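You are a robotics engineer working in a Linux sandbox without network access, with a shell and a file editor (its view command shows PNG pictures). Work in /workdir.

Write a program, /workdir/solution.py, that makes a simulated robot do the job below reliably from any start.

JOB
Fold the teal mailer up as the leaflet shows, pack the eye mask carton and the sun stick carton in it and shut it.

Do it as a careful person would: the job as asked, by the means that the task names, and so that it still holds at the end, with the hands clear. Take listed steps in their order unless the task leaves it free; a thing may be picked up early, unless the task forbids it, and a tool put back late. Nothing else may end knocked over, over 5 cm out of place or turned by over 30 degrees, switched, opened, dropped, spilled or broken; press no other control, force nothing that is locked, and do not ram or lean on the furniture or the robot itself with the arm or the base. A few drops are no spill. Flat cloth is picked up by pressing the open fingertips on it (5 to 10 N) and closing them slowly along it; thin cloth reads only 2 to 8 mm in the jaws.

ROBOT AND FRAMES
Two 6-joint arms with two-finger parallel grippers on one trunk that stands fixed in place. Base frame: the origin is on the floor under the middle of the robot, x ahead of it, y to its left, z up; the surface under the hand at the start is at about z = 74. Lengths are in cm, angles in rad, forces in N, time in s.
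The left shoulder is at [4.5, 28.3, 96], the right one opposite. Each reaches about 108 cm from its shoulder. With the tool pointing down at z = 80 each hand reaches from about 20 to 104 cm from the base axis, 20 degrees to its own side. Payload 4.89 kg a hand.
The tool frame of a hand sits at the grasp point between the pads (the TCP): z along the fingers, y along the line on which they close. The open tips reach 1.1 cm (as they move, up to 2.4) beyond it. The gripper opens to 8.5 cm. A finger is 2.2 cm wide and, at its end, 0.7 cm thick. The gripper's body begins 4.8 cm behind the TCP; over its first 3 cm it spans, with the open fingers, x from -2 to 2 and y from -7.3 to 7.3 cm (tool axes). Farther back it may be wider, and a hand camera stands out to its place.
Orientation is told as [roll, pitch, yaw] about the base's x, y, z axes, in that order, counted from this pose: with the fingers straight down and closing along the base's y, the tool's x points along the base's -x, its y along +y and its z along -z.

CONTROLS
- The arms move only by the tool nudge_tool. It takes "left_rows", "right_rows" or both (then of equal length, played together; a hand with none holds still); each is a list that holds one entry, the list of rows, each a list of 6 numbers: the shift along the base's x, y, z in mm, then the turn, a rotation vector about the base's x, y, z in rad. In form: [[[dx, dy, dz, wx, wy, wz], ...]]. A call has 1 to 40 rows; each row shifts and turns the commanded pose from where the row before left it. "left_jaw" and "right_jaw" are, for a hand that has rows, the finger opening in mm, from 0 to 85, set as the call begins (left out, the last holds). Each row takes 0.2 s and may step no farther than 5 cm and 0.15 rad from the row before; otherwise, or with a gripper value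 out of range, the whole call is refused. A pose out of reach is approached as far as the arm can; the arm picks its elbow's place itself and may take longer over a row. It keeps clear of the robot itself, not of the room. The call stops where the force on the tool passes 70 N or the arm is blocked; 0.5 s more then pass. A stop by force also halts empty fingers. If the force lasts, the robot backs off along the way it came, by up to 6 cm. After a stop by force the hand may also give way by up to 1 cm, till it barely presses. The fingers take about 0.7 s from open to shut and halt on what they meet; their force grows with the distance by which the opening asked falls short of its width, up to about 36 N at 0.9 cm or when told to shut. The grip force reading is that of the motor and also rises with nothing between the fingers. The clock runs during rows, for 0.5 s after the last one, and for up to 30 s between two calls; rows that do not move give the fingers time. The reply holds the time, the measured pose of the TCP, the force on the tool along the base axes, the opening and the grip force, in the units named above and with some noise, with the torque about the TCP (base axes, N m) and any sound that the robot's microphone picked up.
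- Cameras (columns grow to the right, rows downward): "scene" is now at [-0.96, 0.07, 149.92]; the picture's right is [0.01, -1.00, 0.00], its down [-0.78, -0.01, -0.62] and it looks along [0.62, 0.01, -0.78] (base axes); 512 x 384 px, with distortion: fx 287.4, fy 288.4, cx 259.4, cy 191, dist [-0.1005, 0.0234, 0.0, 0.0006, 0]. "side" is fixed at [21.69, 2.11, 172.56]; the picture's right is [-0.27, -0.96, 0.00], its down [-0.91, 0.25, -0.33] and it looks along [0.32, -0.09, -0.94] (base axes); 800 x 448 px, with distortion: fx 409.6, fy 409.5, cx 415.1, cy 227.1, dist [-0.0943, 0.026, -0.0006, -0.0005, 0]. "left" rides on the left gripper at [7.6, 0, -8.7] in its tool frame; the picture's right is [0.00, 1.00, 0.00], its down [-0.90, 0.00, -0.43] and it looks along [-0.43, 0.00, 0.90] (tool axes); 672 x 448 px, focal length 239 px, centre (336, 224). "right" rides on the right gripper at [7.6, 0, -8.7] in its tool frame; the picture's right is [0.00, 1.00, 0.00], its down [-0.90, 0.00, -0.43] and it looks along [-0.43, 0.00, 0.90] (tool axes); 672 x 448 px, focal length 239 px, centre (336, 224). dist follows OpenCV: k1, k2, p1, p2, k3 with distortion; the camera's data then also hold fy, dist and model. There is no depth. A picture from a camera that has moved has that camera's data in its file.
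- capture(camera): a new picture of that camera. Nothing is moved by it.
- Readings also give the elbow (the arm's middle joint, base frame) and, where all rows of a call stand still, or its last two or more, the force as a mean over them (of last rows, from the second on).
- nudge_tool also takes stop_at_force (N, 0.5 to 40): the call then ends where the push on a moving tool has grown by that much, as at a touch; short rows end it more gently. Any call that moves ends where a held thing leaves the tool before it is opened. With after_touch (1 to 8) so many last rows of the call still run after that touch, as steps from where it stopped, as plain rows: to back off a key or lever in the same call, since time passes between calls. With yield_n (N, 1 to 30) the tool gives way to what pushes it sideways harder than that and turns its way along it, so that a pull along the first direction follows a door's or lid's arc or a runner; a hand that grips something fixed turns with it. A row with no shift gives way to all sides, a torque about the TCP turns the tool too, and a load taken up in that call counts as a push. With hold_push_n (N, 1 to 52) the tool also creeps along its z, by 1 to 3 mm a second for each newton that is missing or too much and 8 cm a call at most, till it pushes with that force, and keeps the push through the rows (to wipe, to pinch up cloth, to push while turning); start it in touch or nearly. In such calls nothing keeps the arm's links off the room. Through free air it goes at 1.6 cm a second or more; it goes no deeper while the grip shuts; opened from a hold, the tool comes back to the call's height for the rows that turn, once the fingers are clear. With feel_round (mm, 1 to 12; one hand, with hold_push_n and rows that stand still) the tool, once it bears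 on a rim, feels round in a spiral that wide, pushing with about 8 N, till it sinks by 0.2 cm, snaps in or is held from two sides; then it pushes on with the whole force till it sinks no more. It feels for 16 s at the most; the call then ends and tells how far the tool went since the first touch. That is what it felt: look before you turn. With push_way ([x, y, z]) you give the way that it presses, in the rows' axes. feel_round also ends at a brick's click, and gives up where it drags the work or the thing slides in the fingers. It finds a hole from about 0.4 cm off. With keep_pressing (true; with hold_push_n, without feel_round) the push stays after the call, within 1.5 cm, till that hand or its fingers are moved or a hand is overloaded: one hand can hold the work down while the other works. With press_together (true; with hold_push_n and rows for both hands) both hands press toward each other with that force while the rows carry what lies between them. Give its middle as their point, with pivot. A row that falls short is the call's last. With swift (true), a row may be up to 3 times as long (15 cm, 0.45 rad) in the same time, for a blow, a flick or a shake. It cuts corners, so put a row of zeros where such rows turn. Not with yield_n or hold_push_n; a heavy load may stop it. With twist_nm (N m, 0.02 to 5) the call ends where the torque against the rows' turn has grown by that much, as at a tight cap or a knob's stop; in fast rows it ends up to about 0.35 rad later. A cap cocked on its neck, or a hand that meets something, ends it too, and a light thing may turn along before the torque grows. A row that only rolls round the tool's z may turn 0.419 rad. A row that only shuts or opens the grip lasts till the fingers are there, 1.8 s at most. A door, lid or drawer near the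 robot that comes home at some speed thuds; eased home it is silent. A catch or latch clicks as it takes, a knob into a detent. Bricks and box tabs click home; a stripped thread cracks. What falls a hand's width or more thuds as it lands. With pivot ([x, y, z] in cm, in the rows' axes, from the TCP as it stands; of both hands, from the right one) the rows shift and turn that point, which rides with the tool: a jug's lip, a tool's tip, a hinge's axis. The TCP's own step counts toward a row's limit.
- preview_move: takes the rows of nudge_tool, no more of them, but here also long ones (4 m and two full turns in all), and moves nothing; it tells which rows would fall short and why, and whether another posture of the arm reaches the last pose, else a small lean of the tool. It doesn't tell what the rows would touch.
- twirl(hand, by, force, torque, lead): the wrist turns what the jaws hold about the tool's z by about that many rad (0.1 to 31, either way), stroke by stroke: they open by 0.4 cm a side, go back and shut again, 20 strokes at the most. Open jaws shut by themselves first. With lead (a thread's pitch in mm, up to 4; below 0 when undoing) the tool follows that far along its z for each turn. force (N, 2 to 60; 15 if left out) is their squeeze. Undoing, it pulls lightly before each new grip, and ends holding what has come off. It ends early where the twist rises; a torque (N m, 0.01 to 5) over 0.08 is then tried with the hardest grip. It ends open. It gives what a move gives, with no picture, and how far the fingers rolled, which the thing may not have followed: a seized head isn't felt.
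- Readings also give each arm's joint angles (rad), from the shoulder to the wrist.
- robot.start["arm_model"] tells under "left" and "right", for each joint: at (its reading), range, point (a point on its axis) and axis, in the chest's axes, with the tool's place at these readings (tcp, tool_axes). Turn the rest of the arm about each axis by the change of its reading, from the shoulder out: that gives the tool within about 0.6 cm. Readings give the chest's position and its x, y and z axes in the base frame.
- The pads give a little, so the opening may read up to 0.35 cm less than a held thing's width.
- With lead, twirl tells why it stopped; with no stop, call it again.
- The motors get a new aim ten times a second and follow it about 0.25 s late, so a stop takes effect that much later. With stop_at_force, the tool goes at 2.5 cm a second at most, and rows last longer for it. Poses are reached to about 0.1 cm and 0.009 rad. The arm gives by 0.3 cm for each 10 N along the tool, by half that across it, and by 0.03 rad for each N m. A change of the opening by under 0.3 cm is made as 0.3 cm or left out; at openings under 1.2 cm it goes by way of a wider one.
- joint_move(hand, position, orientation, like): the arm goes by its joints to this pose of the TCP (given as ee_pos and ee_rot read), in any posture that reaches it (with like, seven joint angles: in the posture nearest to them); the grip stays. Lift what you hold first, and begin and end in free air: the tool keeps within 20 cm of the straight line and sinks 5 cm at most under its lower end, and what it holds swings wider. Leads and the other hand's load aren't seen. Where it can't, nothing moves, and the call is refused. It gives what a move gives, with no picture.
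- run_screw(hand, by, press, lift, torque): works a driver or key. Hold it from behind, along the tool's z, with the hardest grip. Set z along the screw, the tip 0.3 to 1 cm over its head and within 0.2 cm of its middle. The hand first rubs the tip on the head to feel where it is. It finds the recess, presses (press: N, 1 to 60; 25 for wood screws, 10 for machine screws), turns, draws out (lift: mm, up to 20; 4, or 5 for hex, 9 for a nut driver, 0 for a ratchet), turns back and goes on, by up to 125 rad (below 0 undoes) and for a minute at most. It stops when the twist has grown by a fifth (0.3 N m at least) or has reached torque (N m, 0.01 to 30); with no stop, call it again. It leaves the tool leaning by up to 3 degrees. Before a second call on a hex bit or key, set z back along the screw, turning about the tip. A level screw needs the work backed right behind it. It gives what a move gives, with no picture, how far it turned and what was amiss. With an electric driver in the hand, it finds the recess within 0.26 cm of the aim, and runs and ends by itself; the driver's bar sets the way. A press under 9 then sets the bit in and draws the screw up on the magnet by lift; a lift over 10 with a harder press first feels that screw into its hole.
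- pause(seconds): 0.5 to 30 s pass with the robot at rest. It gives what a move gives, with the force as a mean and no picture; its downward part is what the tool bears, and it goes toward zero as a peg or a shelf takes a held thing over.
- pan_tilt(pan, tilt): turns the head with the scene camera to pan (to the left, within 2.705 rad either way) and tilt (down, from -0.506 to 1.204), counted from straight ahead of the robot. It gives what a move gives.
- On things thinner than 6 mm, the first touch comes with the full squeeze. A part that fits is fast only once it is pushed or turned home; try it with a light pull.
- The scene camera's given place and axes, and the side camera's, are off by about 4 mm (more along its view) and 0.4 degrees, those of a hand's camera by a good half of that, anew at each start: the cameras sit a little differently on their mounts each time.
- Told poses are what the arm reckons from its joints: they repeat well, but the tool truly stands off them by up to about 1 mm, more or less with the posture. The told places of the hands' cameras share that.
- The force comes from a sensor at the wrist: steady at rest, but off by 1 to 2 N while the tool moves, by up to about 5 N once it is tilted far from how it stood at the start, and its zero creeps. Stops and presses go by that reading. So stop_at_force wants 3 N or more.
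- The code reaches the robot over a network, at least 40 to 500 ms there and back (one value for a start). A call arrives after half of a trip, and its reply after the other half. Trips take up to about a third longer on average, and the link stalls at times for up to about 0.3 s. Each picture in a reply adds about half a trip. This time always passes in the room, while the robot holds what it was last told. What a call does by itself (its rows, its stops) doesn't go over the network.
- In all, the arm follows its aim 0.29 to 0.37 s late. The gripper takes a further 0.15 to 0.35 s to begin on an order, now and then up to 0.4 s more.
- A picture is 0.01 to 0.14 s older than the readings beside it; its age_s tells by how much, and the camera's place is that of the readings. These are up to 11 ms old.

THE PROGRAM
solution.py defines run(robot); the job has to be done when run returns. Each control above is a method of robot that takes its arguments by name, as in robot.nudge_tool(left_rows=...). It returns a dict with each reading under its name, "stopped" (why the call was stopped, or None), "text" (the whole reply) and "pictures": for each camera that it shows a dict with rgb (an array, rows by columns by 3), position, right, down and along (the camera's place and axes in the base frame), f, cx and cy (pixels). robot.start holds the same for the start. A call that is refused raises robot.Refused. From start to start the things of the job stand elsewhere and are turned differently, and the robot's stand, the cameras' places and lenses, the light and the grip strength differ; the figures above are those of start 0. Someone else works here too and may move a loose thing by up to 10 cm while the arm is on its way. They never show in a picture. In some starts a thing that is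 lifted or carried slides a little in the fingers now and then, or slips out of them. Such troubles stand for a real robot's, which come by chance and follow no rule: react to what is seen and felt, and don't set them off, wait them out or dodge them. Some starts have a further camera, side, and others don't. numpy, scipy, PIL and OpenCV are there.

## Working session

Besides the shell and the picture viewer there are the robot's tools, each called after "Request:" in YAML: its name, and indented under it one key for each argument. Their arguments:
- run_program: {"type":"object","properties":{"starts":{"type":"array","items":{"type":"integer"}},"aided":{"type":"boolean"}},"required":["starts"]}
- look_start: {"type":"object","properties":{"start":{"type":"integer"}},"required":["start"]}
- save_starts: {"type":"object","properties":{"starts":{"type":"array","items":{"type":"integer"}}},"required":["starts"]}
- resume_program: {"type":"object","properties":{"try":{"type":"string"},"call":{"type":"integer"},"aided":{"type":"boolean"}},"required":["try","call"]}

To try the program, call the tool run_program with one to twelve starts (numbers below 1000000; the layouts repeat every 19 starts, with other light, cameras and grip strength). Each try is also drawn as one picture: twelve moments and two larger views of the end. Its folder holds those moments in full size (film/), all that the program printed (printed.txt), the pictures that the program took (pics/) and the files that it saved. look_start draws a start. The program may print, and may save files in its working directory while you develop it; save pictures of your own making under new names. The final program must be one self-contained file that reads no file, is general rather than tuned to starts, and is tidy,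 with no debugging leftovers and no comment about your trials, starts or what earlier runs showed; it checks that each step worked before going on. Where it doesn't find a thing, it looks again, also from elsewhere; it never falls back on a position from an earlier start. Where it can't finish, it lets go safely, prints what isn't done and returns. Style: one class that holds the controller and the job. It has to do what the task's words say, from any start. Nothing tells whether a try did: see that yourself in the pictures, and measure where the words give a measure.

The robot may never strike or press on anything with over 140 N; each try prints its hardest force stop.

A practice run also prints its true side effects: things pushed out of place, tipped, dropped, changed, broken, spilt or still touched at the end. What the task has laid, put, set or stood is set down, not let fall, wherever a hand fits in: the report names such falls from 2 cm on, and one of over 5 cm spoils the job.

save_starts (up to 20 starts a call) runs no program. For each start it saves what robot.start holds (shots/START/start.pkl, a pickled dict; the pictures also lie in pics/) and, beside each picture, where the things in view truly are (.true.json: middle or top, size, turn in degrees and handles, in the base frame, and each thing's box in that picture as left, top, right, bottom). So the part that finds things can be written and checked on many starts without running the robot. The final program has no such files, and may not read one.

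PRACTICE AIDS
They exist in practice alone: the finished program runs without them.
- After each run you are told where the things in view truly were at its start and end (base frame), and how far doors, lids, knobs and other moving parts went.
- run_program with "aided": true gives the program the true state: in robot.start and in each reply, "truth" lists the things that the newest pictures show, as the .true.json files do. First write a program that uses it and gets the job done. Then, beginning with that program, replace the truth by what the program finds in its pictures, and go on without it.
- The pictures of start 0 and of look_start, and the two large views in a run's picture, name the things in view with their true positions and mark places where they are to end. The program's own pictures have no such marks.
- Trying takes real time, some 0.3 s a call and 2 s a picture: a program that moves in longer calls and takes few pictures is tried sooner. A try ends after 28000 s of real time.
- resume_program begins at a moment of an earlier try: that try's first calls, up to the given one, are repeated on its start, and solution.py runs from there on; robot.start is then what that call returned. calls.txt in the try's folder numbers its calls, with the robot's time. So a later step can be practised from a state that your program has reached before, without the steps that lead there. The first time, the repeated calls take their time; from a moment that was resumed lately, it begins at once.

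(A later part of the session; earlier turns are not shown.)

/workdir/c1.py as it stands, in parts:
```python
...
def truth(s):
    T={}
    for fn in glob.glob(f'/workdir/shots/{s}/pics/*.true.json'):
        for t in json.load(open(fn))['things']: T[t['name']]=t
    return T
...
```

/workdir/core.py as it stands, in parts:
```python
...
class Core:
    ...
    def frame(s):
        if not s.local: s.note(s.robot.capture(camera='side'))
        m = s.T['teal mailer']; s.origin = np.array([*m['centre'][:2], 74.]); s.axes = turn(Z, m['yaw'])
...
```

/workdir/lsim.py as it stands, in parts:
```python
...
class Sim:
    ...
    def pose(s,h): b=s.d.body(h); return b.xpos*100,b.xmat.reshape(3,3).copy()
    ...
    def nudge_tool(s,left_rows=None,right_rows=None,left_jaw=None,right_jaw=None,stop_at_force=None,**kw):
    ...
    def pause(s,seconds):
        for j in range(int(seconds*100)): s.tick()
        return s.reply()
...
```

```bash
cd /workdir
cat > p1.py <<'E'
"""Folds the flat teal mailer as the leaflet shows, packs both cartons in it and shuts it.

Lengths are in cm and angles in degrees. Most places are told in the mailer's own frame: the origin
is on the table under the middle of its floor, X points to its right and Y towards its lid. Hands
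and sides are numbered -1 (left) and 1 (right).
"""
import math
import re

import cv2
import numpy as np
from scipy.optimize import least_squares
from scipy.spatial.transform import Rotation

X, Y, Z = np.eye(3)
HANDS = {-1: 'left', 1: 'right'}
DOWN = np.diag([-1., 1., -1.])      # the tool's axes at zero roll, pitch and yaw
TIP = 2.4                           # how far the shut fingertips reach beyond the TCP
CELL = .5                           # the table map's grid ...
GRID = np.stack(np.meshgrid(np.arange(10, 135, CELL), np.arange(-95, 95, CELL), indexing='ij'), -1)

# Panel: its parent, a point on its crease, the crease's axis and its outline in the flat blank.
# A panel of the right side has a mirror image on the left; one in the middle is told by its half.
MIDDLE_PANELS = {
    'floor': (None, (0, 0), X, [(9.3, -4.9), (9.3, 4.9)]),
    'front': ('floor', (0, -4.9), -X, [(9, -10.82), (9, -4.9)]),
    'back': ('floor', (0, 4.9), X, [(9, 4.9), (9, 10.82)]),
    'lid': ('back', (0, 10.82), X, [(8.2, 10.82), (8.2, 20.27)]),
    'tuck': ('lid', (0, 20.27), X, [(7.8, 20.27), (7.8, 23.5), (7.2, 24.9), (5.8, 25.52)])}
SIDE_PANELS = {
    'front ear': ('front', (8.98, 0), -Y, [(9, -5.3), (13.5, -5.3), (13.5, -9), (11, -10.6), (9, -10.6)]),
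    'back ear': ('back', (8.98, 0), -Y, [(9, 5.3), (13.5, 5.3), (13.5, 9), (11, 10.6), (9, 10.6)]),
    'outer wall': ('floor', (9.32, 0), -Y, [(9.32, -5.05), (15.23, -5.05), (15.23, 5.05), (9.32, 5.05)]),
    'wall top': ('outer wall', (15.23, 0), -Y, [(15.23, -4.65), (15.9, -4.65), (15.9, 4.65), (15.23, 4.65)]),
    'inner wall': ('wall top', (15.9, 0), -Y, [(15.9, -4.6), (21.62, -4.35), (21.62, 4.35), (15.9, 4.6)]),
    'wing': ('lid', (8.2, 0), -Y, [(8.2, 11.15), (10, 11.65), (12, 13.5), (13.2, 15.2), (13.2, 17.5),
                                   (11.5, 18.8), (8.2, 19.7)])}
# Carton: its colour, length and width. Both are 1.8 high; they are packed in this order.
CARTONS = {'eye mask carton': ('green', 11.5, 5.2), 'sun stick carton': ('orange', 9.5, 3.)}


def sin(angle):
    return math.sin(math.radians(angle))


def cos(angle):
    return math.cos(math.radians(angle))


def wrap(angle, period=360):
    return (angle + period / 2) % period - period / 2


def unit(vector):
    return np.asarray(vector, float) / np.linalg.norm(vector)


def turn(axis, angle):
    return cv2.Rodrigues(unit(axis) * math.radians(angle))[0]


def blend(a, b, share):
    return Rotation.from_rotvec(Rotation.from_matrix(b @ a.T).as_rotvec() * share).as_matrix() @ a


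def lean(tilt, toward, camera):
    """A tool whose wrist leans by tilt toward one azimuth (0 is +X, 90 is +Y), its camera at another."""
    return turn([-sin(toward), cos(toward), 0], tilt) @ turn(Z, camera + 180) @ DOWN


def side(k, azimuth):
    """An azimuth of the right side, mirrored for the left."""
    return azimuth if k > 0 else 180 - azimuth


def bulge(tool, normal):
    """How far the shut fingertips stand out from their middle along a normal."""
    return 1.1 * abs(tool[:, 0] @ normal) + .7 * abs(tool[:, 1] @ normal)


def touching(point, tool, normal=Z, gap=0.):
    """The pose in which the shut fingertips touch a face at a point."""
    return np.array(point, float) + normal * (bulge(tool, normal) + gap), tool


def opened(point, tool, width):
    """The pose that has a point midway between the fingertips of open jaws, which reach less far."""
    return np.array(point, float) + tool[:, 2] * (5.72 - math.sqrt(5.75 ** 2 - (width / 2 - .55) ** 2)), tool


def levering(edge, normal, tool, depth, gap=0.):
    """The pose in which the shut fingers bear on a flap's face, reaching by depth past its edge."""
    fingers = tool[:, 2]
    across = fingers @ normal
    if across > 0:
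        return touching(edge + fingers * depth, tool, unit(normal - fingers * across), .15 + gap)
    return touching(edge + unit(fingers - normal * across) * depth, tool, normal, .15 + gap)


def panels(folds):
    """The mailer's panels as polygons in its frame, folded by the angles given under their names."""
    flat = {name: (parent, point, axis, half + [(-x, y) for x, y in half[::-1]])
            for name, (parent, point, axis, half) in MIDDLE_PANELS.items()}
    for k, hand in HANDS.items():
        for name, (parent, point, axis, outline) in SIDE_PANELS.items():
            flat[f'{hand} {name}'] = (parent if parent in MIDDLE_PANELS else f'{hand} {parent}',
                                      (k * point[0], 0), k * axis, [(k * x, y) for x, y in outline])
    frames, polygons = {None: (np.eye(3), .15 * Z)}, []
    for name, (parent, point, axis, outline) in flat.items():
        axes, origin = frames[parent]
        folded = axes @ turn(axis, folds.get(name, 0))
        origin = origin + (axes - folded)[:, :2] @ point
        frames[name] = folded, origin
        polygons.append(origin + np.array(outline) @ folded[:, :2].T)
    return polygons


def along_outline(polygon, spacing):
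    """Points along a polygon's edges, as weights of its corners."""
    corners = np.eye(len(polygon))
    return np.vstack([np.linspace(corners[i - 1], corners[i], endpoint=False,
                                  num=math.ceil(np.linalg.norm(polygon[i] - polygon[i - 1]) / spacing))
                      for i in range(len(polygon))])


def placed(points, poses):
    """Points of the mailer's frame in the base frame, for poses (x, y, table height, yaw)."""
    poses = np.asarray(poses, float)[..., None, :]
    c, s = np.cos(np.radians(poses[..., 3])), np.sin(np.radians(poses[..., 3]))
    x, y, z = np.asarray(points, float).T
    return poses[..., :3] + np.stack([c * x - s * y, s * x + c * y, z + 0 * c], -1)


def distance_to(mask):
    return cv2.distanceTransform((~mask).astype(np.uint8), cv2.DIST_L2, cv2.DIST_MASK_PRECISE)


def sample(image, pixels, outside=0):
    """An image's values at (column, row) places."""
    column, row = np.moveaxis(np.rint(pixels).astype(int), -1, 0)
    inside = (column >= 0) & (column < image.shape[1]) & (row >= 0) & (row < image.shape[0])
    return np.where(inside, image[row * inside, column * inside], outside)


def on_map(layer, points):
    """A layer of the table map at places in the base frame."""
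    return sample(layer, (np.asarray(points)[..., 1::-1] - GRID[0, 0, ::-1]) / CELL)


class MailerPacker:
    def __init__(self, robot):
        self.robot = robot
        self.reading = robot.start
        self.aim = {k: self.measured(k) for k in HANDS}
        self.pose = np.array([0, 0, 74., -90])      # the mailer: x, y, table height, yaw
        self.folds = {}                             # its creases' angles
        self.wood = {k: np.array([.22, -.26]) for k in HANDS}
        self.camera_error = {k: np.zeros(3) for k in HANDS}
        self.edge = self.table = self.free = None
        self.cartons = {}                           # where each was last seen: x, y, yaw
        self.carrying = None
        self.clicks = 0

    # ---- Moving ----

    def measured(self, k):
        hand = HANDS[k]
        return (np.array(self.reading[hand + '_ee_pos'], float),
                Rotation.from_euler('xyz', self.reading[hand + '_ee_rot']).as_matrix() @ DOWN)

    def to_base(self, tip, tool):
        """The TCP's pose for a pose of the shut fingertips in the mailer's frame."""
        axes = turn(Z, self.pose[3])
        return self.pose[:3] + axes @ (np.array(tip, float) - tool[:, 2] * TIP), axes @ tool

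    def to_mailer(self, tcp, tool):
        axes = turn(Z, self.pose[3])
        return axes.T @ (tcp + tool[:, 2] * TIP - self.pose[:3]), axes.T @ tool

    def width(self, k):
        return self.reading[HANDS[k] + '_width']

    def load(self, k):
        """The force with which this hand presses down."""
        return self.reading[HANDS[k] + '_force'][2]

    @staticmethod
    def coordinates(k, tcp, tool):
        """A pose as its place, its lean and its roll, the roll within the range of this wrist."""
        tilt = np.cross(-Z, tool[:, 2]) / np.sinc(math.acos(np.clip(-tool[2, 2], -1, 1)) / math.pi)
        camera = cv2.Rodrigues(-tilt)[0] @ tool[:, 0]
        roll = 20 * k + wrap(math.degrees(math.atan2(-camera[1], -camera[0])) - 20 * k)
        return np.r_[tcp, tilt, math.radians(roll)]

    def move(self, paths, jaws=None, step=4.5, swing=.13):
        """Leads the hands together through their lists of TCP poses, by step cm or swing rad a row."""
        jaws = jaws or {}
        poses = {k: [self.aim[k]] for k in paths}
        for i in range(max(map(len, paths.values()))):
            legs = {k: (self.coordinates(k, *poses[k][-1]), self.coordinates(k, *path[min(i, len(path) - 1)]))
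                    for k, path in paths.items()}
            count = max(max(np.linalg.norm((b - a)[:3]) / step, 1.05 * np.linalg.norm((b - a)[3:]) / swing)
                        for a, b in legs.values())
            for k, (a, b) in legs.items():
                poses[k] += [(q[:3], cv2.Rodrigues(q[3:6])[0] @ turn(Z, math.degrees(q[6])) @ DOWN)
                             for q in np.linspace(a, b, max(1, math.ceil(count)) + 1)[1:]]
        for first in range(0, max(map(len, poses.values())) - 1, 40):
            order = {HANDS[k] + '_jaw': 10 * width for k, width in jaws.items()}
            for k, path in poses.items():
                order[HANDS[k] + '_rows'] = [[
                    np.r_[10 * (b[0] - a[0]), Rotation.from_matrix(b[1] @ a[1].T).as_rotvec()].tolist()
                    for a, b in zip(path[first:], path[first + 1:first + 41])]]
            self.reading = self.robot.nudge_tool(**order)
            text, stop = self.reading['text'], self.reading['stopped']
            self.clicks += 'click' in text
            if stop:
                before, self.aim = self.aim, {k: self.measured(k) for k in HANDS}
                if 'held thing' not in stop or self.carrying:
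                    raise RuntimeError(stop)
                # A flap that slides off open fingers is reported as lost, too: go on from that row.
                row = first + int(re.search(r'row (\d+)', stop)[1])
                return self.move({k: poses[k][row:] if k in poses else [before[k]] for k in HANDS}, jaws, step, swing)
            for k, path in poses.items():
                short = re.search(HANDS[k] + ' hand.*out of reach', text)
                self.aim[k] = self.measured(k) if short else path[:first + 41][-1]

    def go(self, k, *path, jaw=None, **pace):
        """Leads one hand through fingertip poses in the mailer's frame."""
        self.move({k: [self.to_base(*pose) for pose in path]}, None if jaw is None else {k: jaw}, **pace)

    def go_both(self, left, right, jaws=None, **pace):
        self.move({k: [self.to_base(*pose) for pose in path] for k, path in ((-1, left), (1, right))}, jaws, **pace)

    def here(self, k):
        return self.to_mailer(*self.aim[k])

    def shift(self, k, *steps, **pace):
        tip, tool = self.here(k)
        self.go(k, *[(tip + offset, tool) for offset in np.cumsum(steps, axis=0)], **pace)

    def jaw(self, k, width):
        self.move({k: [self.aim[k]] * 4}, {k: width})

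    def wait(self, seconds):
        self.reading = self.robot.pause(seconds=seconds)

    def withdraw(self, places):
        """Lifts the hands straight up, then takes them to these places (x, y, height above the table)."""
        paths = {}
        for k, (x, y, height) in places.items():
            tcp, tool = self.aim[k]
            paths[k] = [(np.r_[tcp[:2], max(tcp[2], self.pose[2] + 16)], tool),
                        (np.array([x, y, self.pose[2] + height]), DOWN)]
        self.move(paths, {k: 0 for k in places})

E
cat > p2.py <<'E'
    # ---- Seeing ----

    def view(self, k):
        """A picture of this hand's camera, its pixels sorted by their hue beside the table's."""
        picture = self.robot.capture(camera=HANDS[k])['pictures'][HANDS[k]]
        rgb = cv2.GaussianBlur(picture['rgb'].astype(np.float32), (0, 0), .7) + 4
        hue, light = np.log(rgb[..., ::2] / rgb[..., 1:2]), rgb[..., 1]
        warm = (hue[..., 0] > .08) & (hue[..., 1] < -.12) & (light > 55)
        if warm.mean() > .03:
            self.wood[k] = np.median(hue[warm], axis=0)
        red, blue = np.moveaxis(hue - self.wood[k], -1, 0)
        teal = (red < -.58) & (blue > .1) & (blue < .45) & (light > 26)
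        hidden = ~teal & (light < 58)       # the grippers are black
        lit = ~teal & ~hidden
        return dict(eye=picture['position'] + self.camera_error[k], focus=picture['f'],
                    axes=np.array([picture['right'], picture['down'], picture['along']]),
                    centre=np.array([picture['cx'], picture['cy']]), teal=teal, hidden=hidden,
                    wood=lit & (np.hypot(red, blue) < .11),
                    green=lit & (red < -.3) & (red > -.56) & (blue < .17) & (blue - red < .5),
                    orange=lit & (red > -.2) & (blue < -.14),
                    white=lit & (light > 185) & (red < -.13) & (blue > .06))

    def views(self):
        return [self.view(k) for k in HANDS]

    @staticmethod
    def project(view, points):
        seen = (points - view['eye']) @ view['axes'].T
        return view['centre'] + view['focus'] * seen[..., :2] / np.maximum(seen[..., 2:], 1)

    @staticmethod
    def unproject(view, pixels, z):
        rays = np.c_[(pixels - view['centre']) / view['focus'], np.ones(len(pixels))] @ view['axes']
        return view['eye'] + rays * (z - view['eye'][2]) / np.minimum(rays[:, 2:], -.05)

    def map_table(self, views):
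        """Maps the table's top and its bare part; finds its front edge as (x at y = 0, slope)."""
        ground = np.dstack([GRID, np.full(GRID.shape[:2], self.pose[2])])
        pixels = [self.project(view, ground) for view in views]
        wood, teal = (np.any([sample(view[kind], at) for view, at in zip(views, pixels)], axis=0)
                      for kind in ('wood', 'teal'))
        wood = cv2.morphologyEx(wood.astype(np.uint8), cv2.MORPH_OPEN, np.ones((5, 5)))
        count, labels, stats, _ = cv2.connectedComponentsWithStats(wood | teal)
        if count < 2 or stats[1:, 4].max() * CELL ** 2 < 2000:
            return False
        wood = (labels == 1 + stats[1:, 4].argmax()) & (wood > 0)
        hull = cv2.convexHull(cv2.findNonZero(wood.astype(np.uint8)))
        self.table = cv2.fillConvexPoly(np.zeros(wood.shape, np.uint8), hull, 1) > 0
        self.free = wood
        first = wood.argmax(axis=0)
        x, y = GRID[first, np.arange(len(first))][wood.any(axis=0)].T
        near = abs(x - np.median(x)) < 6
        fit = least_squares(lambda line: line[0] + line[1] * y[near] - x[near] + CELL / 2, [np.median(x), 0],
                            loss='cauchy', f_scale=.3)
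        self.edge = fit.x
        return np.mean(abs(fit.fun) < 1) > .5

    def find_carton(self, name, views):
        """A carton's place on the table as x, y and the yaw of its length, from the view nearest to it."""
        colour, length, width = CARTONS[name]
        found = []
        for view in views:
            coloured = cv2.morphologyEx(view[colour].astype(np.uint8), cv2.MORPH_OPEN, np.ones((3, 3))) > 0
            body = (coloured | view['white'] & (distance_to(coloured) < 9)).astype(np.uint8)
            body = cv2.morphologyEx(body, cv2.MORPH_CLOSE, np.ones((5, 5)))
            for contour in cv2.findContours(body, cv2.RETR_EXTERNAL, cv2.CHAIN_APPROX_SIMPLE)[0]:
                outline = self.unproject(view, contour[:, 0], self.pose[2] + .9)[:, :2]
                middle, (long, short), yaw = cv2.minAreaRect(outline.astype(np.float32))
                if long < short:
                    long, short, yaw = short, long, yaw + 90
                slant = np.linalg.norm(middle - view['eye'][:2]) / (view['eye'][2] - self.pose[2])
                if -1 < long - length < 1.2 + 2 * slant and -1.3 < short - width < 1.2 + 2 * slant \
                        and on_map(self.table, middle):
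                    found.append((slant, *middle, yaw))
        if found:
            self.cartons[name] = np.array(min(found)[1:])
        return bool(found)

    def search_mailer(self, views, folds, span, spin):
        """The rough pose, within span cm and spin degrees of the last, that covers most teal."""
        offsets, yaws = np.arange(-span, span + 1, 2.5), np.arange(-spin, spin + 1, 10)
        poses = self.pose + np.stack(np.meshgrid(offsets, offsets, [0], yaws), -1).reshape(-1, 4)
        poses = poses[on_map(self.table, poses) > 0]
        points = np.vstack([np.vstack([p.mean(axis=0), .3 * p.mean(axis=0) + .7 * along_outline(p, 6) @ p])
                            for p in panels(folds)])
        score = sum(sample(2 * view['teal'] + view['hidden'] - 1, self.project(view, placed(points, poses))).sum(1)
                    for view in views)
        return poses[score.argmax()]

    def fit_mailer(self, views, pose, folds, loose=()):
        """Fits the mailer's outline to the teal. Gives the pose, the folds and the share that misfits."""
        def unpack(values):
            return np.r_[values[:2], pose[2], values[2]], {**folds, **dict(zip(loose, values[3:]))}

        def outline(values):
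            where, angles = unpack(values)
            polygons = panels(angles)
            return [placed(p, where) for p in polygons], placed(weights @ np.vstack(polygons), where)

        def misfit(values):
            points = outline(values)[1]
            gaps = [map_coordinates(gap, self.project(view, points[use]).T[::-1], order=1, mode='nearest')
                    for view, gap, use in zip(views, distances, used)]
            return np.concatenate([*gaps, (values - first)[3:] / 30])

        weights = block_diag(*[along_outline(p, .7) for p in panels({})])
        distances = [distance_to(view['teal']) - distance_to(~view['teal'] & ~view['hidden']) for view in views]
        first = values = np.array([*pose[[0, 1, 3]], *(folds.get(name, 0) for name in loose)], float)
        for scale in (12, 6, 3, 1.5, 1):
            polygons, points = outline(values)
            used = []
            for view in views:
                shape = np.zeros(view['teal'].shape, np.uint8)
                for polygon in polygons:
                    cv2.fillPoly(shape, [np.rint(self.project(view, polygon)).astype(np.int32)], 1)
                rim = (distance_to(shape == 0) < 2.1) & (distance_to(view['hidden']) > 2)
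                used.append(sample(rim, self.project(view, points)) > 0)
            if sum(map(np.sum, used)) < 40:
                return pose, folds, 1.
            values = least_squares(misfit, values, loss='cauchy', f_scale=scale, diff_step=1e-4, max_nfev=12).x
        return *unpack(values), np.mean(abs(misfit(values)) > 3)

E
cat > mk.sh <<'E'
cd /workdir; cat p1.py p2.py p3.py p4.py > mailer.py
E
sed -i 's/^from scipy.optimize import least_squares/from scipy.linalg import block_diag\nfrom scipy.ndimage import map_coordinates\nfrom scipy.optimize import least_squares/' p1.py; touch p3.py p4.py; sh mk.sh
cat > c2.py <<'E'
import pickle,time,sys,json
from mailer import *; from c1 import truth,E
np.set_printoptions(precision=2,suppress=True,linewidth=200)
class R:
    def __init__(s,st,pics): s.start=st; s.pics=pics
    def capture(s,camera): return {'pictures':s.pics}
def tyaw(T):
    a,b=(T.get('teal mailer %s inner wall'%h) for h in('left','right'))
    return math.degrees(math.atan2(b['centre'][1]-a['centre'][1],b['centre'][0]-a['centre'][0])) if a and b else T['teal mailer']['yaw']
if __name__=='__main__':
  ims=[]
  for s,fn in [(3,'026_start3'),(9,'026_start9'),(16,'026_start16')]+[(s,None) for s in range(19)]:
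    T=truth(s); st=pickle.load(open(f'shots/{s}/start.pkl','rb')); pics=pickle.load(open(f'runs/{fn}/survey.pkl','rb')) if fn else st['pictures']
    b=MailerPacker(R(st,pics)); t=time.time(); V=b.views(); ok=b.map_table(V); b.pose[:2]=(70,0)
    p=b.search_mailer(V,{},45,180); tr=np.r_[T['teal mailer']['centre'][:2],74,tyaw(T)]
    p2,_,m=b.fit_mailer(V,p,{}); e=lambda p:np.r_[(p-tr)[:2],wrap((p-tr)[3])]
    o='%2d %d edge %5.2f %5.2f err %s mis %.2f'%(s,ok,b.edge[0]-E[s],math.degrees(b.edge[1]),e(p2),m)
    for v in V: o+=' %s'%e(b.fit_mailer([v],p2,{})[0])
    for n in CARTONS: o+=' %s '%n[0]+(str(np.r_[b.cartons[n][:2]-T[n]['centre'][:2],wrap(b.cartons[n][2]-T[n]['yaw'],180)].round(1)) if b.find_carton(n,V) else 'NONE')
    print(o,'%.1fs'%(time.time()-t))
    if fn: ims.append(np.hstack([np.dstack([b.table*90,b.free*200,b.free*0]).astype(np.uint8)[::-1,::-1]]+[cv2.resize(np.dstack([v['teal']*255+v['white']*255,v['teal']*255+v['green']*255+v['wood']*90+v['white']*255+v['orange']*140,v['wood']*140+v['orange']*255+v['white']*255+v['hidden']*50]).clip(0,255).astype(np.uint8),(375,250)) for v in V]))
  cv2.imwrite('v/m.png',np.vstack(ims))
E
ls runs/026_start3; python c2.py
```

```text
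calls.txt
film
film.png
pics
printed.txt
solution.py
survey.pkl
 3 1 edge  0.23  0.06 err [ 0.31  0.08 -0.49] mis 0.12 [0.55 0.08 0.19] [ 0.32 -0.01 -0.46] e [ 0.1  0.1 -0.2] s [-0.3 -0.2 -0.4] 1.3s
 9 1 edge -0.10 -0.32 err [ 0.29 -0.07  0.21] mis 0.13 [0.38 0.36 0.16] [ 0.44 -0.42 -0.03] e [-0.   0.3  0.7] s [0.4 0.1 0.6] 0.8s
16 1 edge -0.52  0.23 err [-0.28 -0.23  0.16] mis 0.10 [-0.54 -0.3  -0.54] [ 0.18 -0.14 -0.03] e [-0.1 -0.2  1.2] s [-0.1 -0.1  0.4] 0.9s
 0 1 edge  2.89 -1.00 err [ 0.03 -0.12 -0.05] mis 0.17 [ 0.16 -0.31 -0.04] [-0.16  0.16  0.18] e [ 0.1  0.  -0.2] s [-0.1 -0.4  0.3] 0.9s
 1 1 edge -0.23 -0.04 err [-0.01 -0.17 -0.03] mis 0.14 [-0.03 -0.1   0.11] [-0.01 -0.18 -0.04] e [ 0.1 -0.2 -0.4] s [-0.  -0.2  0.7] 0.9s
 2 1 edge  0.57  1.34 err [-0.11 -0.28  0.17] mis 0.18 [-0.36 -0.11  0.09] [ 0.09 -0.7  -0.05] e [-0.4 -0.1 -0.4] s [ 0.2 -0.5  0.7] 1.0s
 3 1 edge  0.25  0.02 err [ 0.41 -0.05 -0.12] mis 0.15 [0.47 0.02 0.16] [ 0.43 -0.32 -0.3 ] e [ 0.1 -0.2  0.6] s [ 0.  -0.1 -0.9] 1.1s
 4 1 edge -0.04  0.33 err [-0.25  0.25 -0.47] mis 0.37 [-0.16 -0.39 -0.17] [-0.31  0.36 -0.25] e [-0.2 -0.3  0.3] s [-0.4  0.1  0.1] 0.9s
 5 1 edge -0.09 -0.31 err [ 0.23 -0.13  0.17] mis 0.13 [ 0.23 -0.41  0.04] [0.25 0.02 0.15] e [0.2 0.1 0.1] s [ 0.2 -0.1  0.2] 1.0s
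 6 1 edge  0.09 -0.27 err [ 0.15 -0.02  0.28] mis 0.24 [ 0.15 -0.01  0.33] [ 0.16 -0.12  0.24] e [ 0.2 -0.1 -0.2] s [ 0.1  0.3 -0.7] 0.9s
 7 1 edge -0.04 -0.32 err [ 0.16 -0.39  0.02] mis 0.20 [ 0.08 -0.51  0.14] [ 0.45  0.08 -0.06] e [ 0.1 -0.2 -0.1] s [ 0.4 -0.   0.2] 0.9s
 8 1 edge  0.65 -0.66 err [-0.11 -0.07 -0.25] mis 0.11 [ 0.04 -0.25 -0.43] [-0.13  0.14  0.1 ] e [-0.  -0.1 -0.2] s [ 0.2  0.2 -0.3] 0.9s
 9 1 edge  0.04 -0.33 err [0.26 0.04 0.28] mis 0.16 [0.3  0.3  0.25] [ 0.49 -0.1  -0.08] e [-0.1  0.4  0.4] s [ 0.4 -0.   0.1] 0.8s
10 1 edge -0.11  0.30 err [ 0.04 -0.25 -0.22] mis 0.09 [ 0.19 -0.52  0.  ] [ 0.09 -0.09 -0.29] e [0.3 0.1 0.1] s [-0.1 -0.3 -0.5] 1.0s
11 1 edge  0.34 -1.64 err [-0.34  0.19  0.16] mis 0.12 [0.11 0.05 0.29] [-0.49  0.38 -0.05] e [-0.1  0.4  0.4] s [-0.7 -0.1  0. ] 0.9s
12 1 edge -0.07  0.30 err [-0.02 -0.01  0.21] mis 0.21 [ 0.05  0.06 -0.07] [-0.01 -0.08  0.32] e [ 0.1  0.1 -0. ] s [0.5 0.  5.6] 1.0s
13 1 edge  1.96  1.78 err [-0.04 -0.25  0.2 ] mis 0.23 [-0.08 -0.19  0.12] [ 0.2  -0.92 -0.05] e [-0.3  0.1  0.1] s [ 0.1 -0.3 -0.2] 0.9s
14 1 edge -0.25  0.01 err [-0.21 -0.07  0.07] mis 0.02 [-0.3   0.    0.14] [-0.18 -0.14 -0.09] e [-0.4  0.3 -0.3] s [-0.2 -0.2  0.3] 1.1s
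15 1 edge  0.13  0.52 err [-0.17  0.13 -0.04] mis 0.12 [ 0.12  0.07 -0.38] [-0.18  0.13 -0.05] e [ 0.3 -0.1 -0.7] s [-0.1  0.3  0.2] 0.9s
16 1 edge -0.69 -0.08 err [-0.09 -0.16  0.08] mis 0.14 [-0.28 -0.1   0.  ] [ 0.19 -0.2  -0.27] e [-0.1 -0.1 -0.3] s [ 0.1 -0.  -0.2] 1.0s
17 1 edge -0.11 -0.34 err [0.1  0.03 0.73] mis 0.21 [ 0.09 -0.57 -0.02] [0.19 0.36 0.48] e [ 0.2 -0.3 -0.2] s [ 0.6  0.5 -0.2] 1.0s
18 1 edge -0.25  0.00 err [-0.14 -0.25  0.19] mis 0.17 [-0.27 -0.08 -0.1 ] [ 0.26 -0.43 -0.58] e [-0.1  0.2  0. ] s [ 0.3 -0.2 -0.7] 1.1s
```

View /workdir/v/m.png

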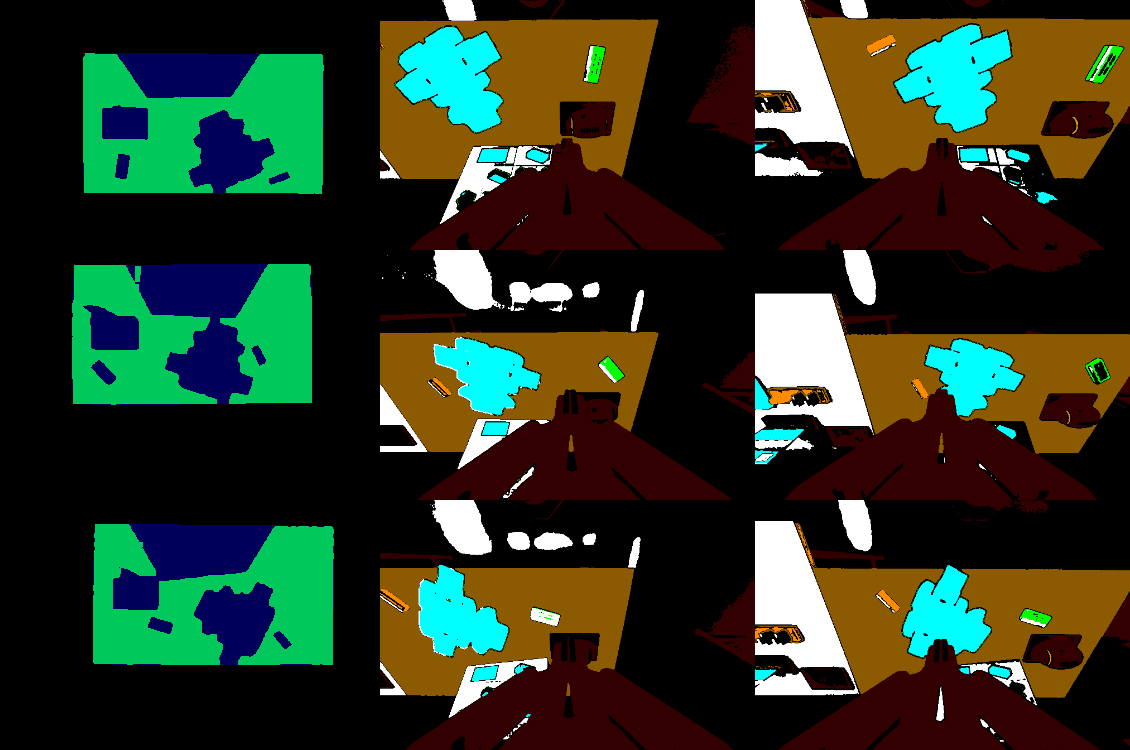

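```bash
cd /workdir; sed -i 's/green=lit & (red < -.3) & (red > -.56) & (blue < .17) & (blue - red < .5)/green=lit \& (red < -.27) \& (red > -.56) \& (red + blue < -.12)/' p2.py; sh mk.sh; cat > c3.py <<'E'
from c2 import *
def overlay(b,v,rgb,pose,folds,sc=2):
    im=cv2.resize(rgb[:,:,::-1],None,fx=sc,fy=sc,interpolation=cv2.INTER_CUBIC); m=cv2.resize(v['teal'].astype(np.uint8),None,fx=sc,fy=sc,interpolation=0)
    im[(cv2.dilate(m,np.ones((2,2)))-cv2.erode(m,np.ones((2,2))))>0]=(0,255,255)
    for p in panels(folds): cv2.polylines(im,[np.rint(((b.project(v,placed(p,pose))+.5)*sc-.5)*8).astype(np.int32)],True,(0,0,255),1,cv2.LINE_AA,3)
    return im
if __name__=='__main__':
  ims=[]
  for s,h in((4,1),(8,0)):
    st=pickle.load(open(f'shots/{s}/start.pkl','rb')); b=MailerPacker(R(st,st['pictures'])); V=b.views(); b.map_table(V); b.pose[:2]=(70,0)
    p,_,m=b.fit_mailer(V,b.search_mailer(V,{},45,180),{}); p,_,m=b.fit_mailer([V[h]],p,{}); print(m)
    c=b.project(V[h],placed([[0,6,0]],p))[0]; im=overlay(b,V[h],st['pictures'][('left','right')[h]]['rgb'],p,{},2.5); x=int(np.clip(c[0]*2.5-400,0,880)); ims.append(im[:760,x:x+800])
  cv2.imwrite('v/m.png',np.hstack(ims))
E
python c3.py
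```

```text
0.1527777777777778
0.11870503597122302
```

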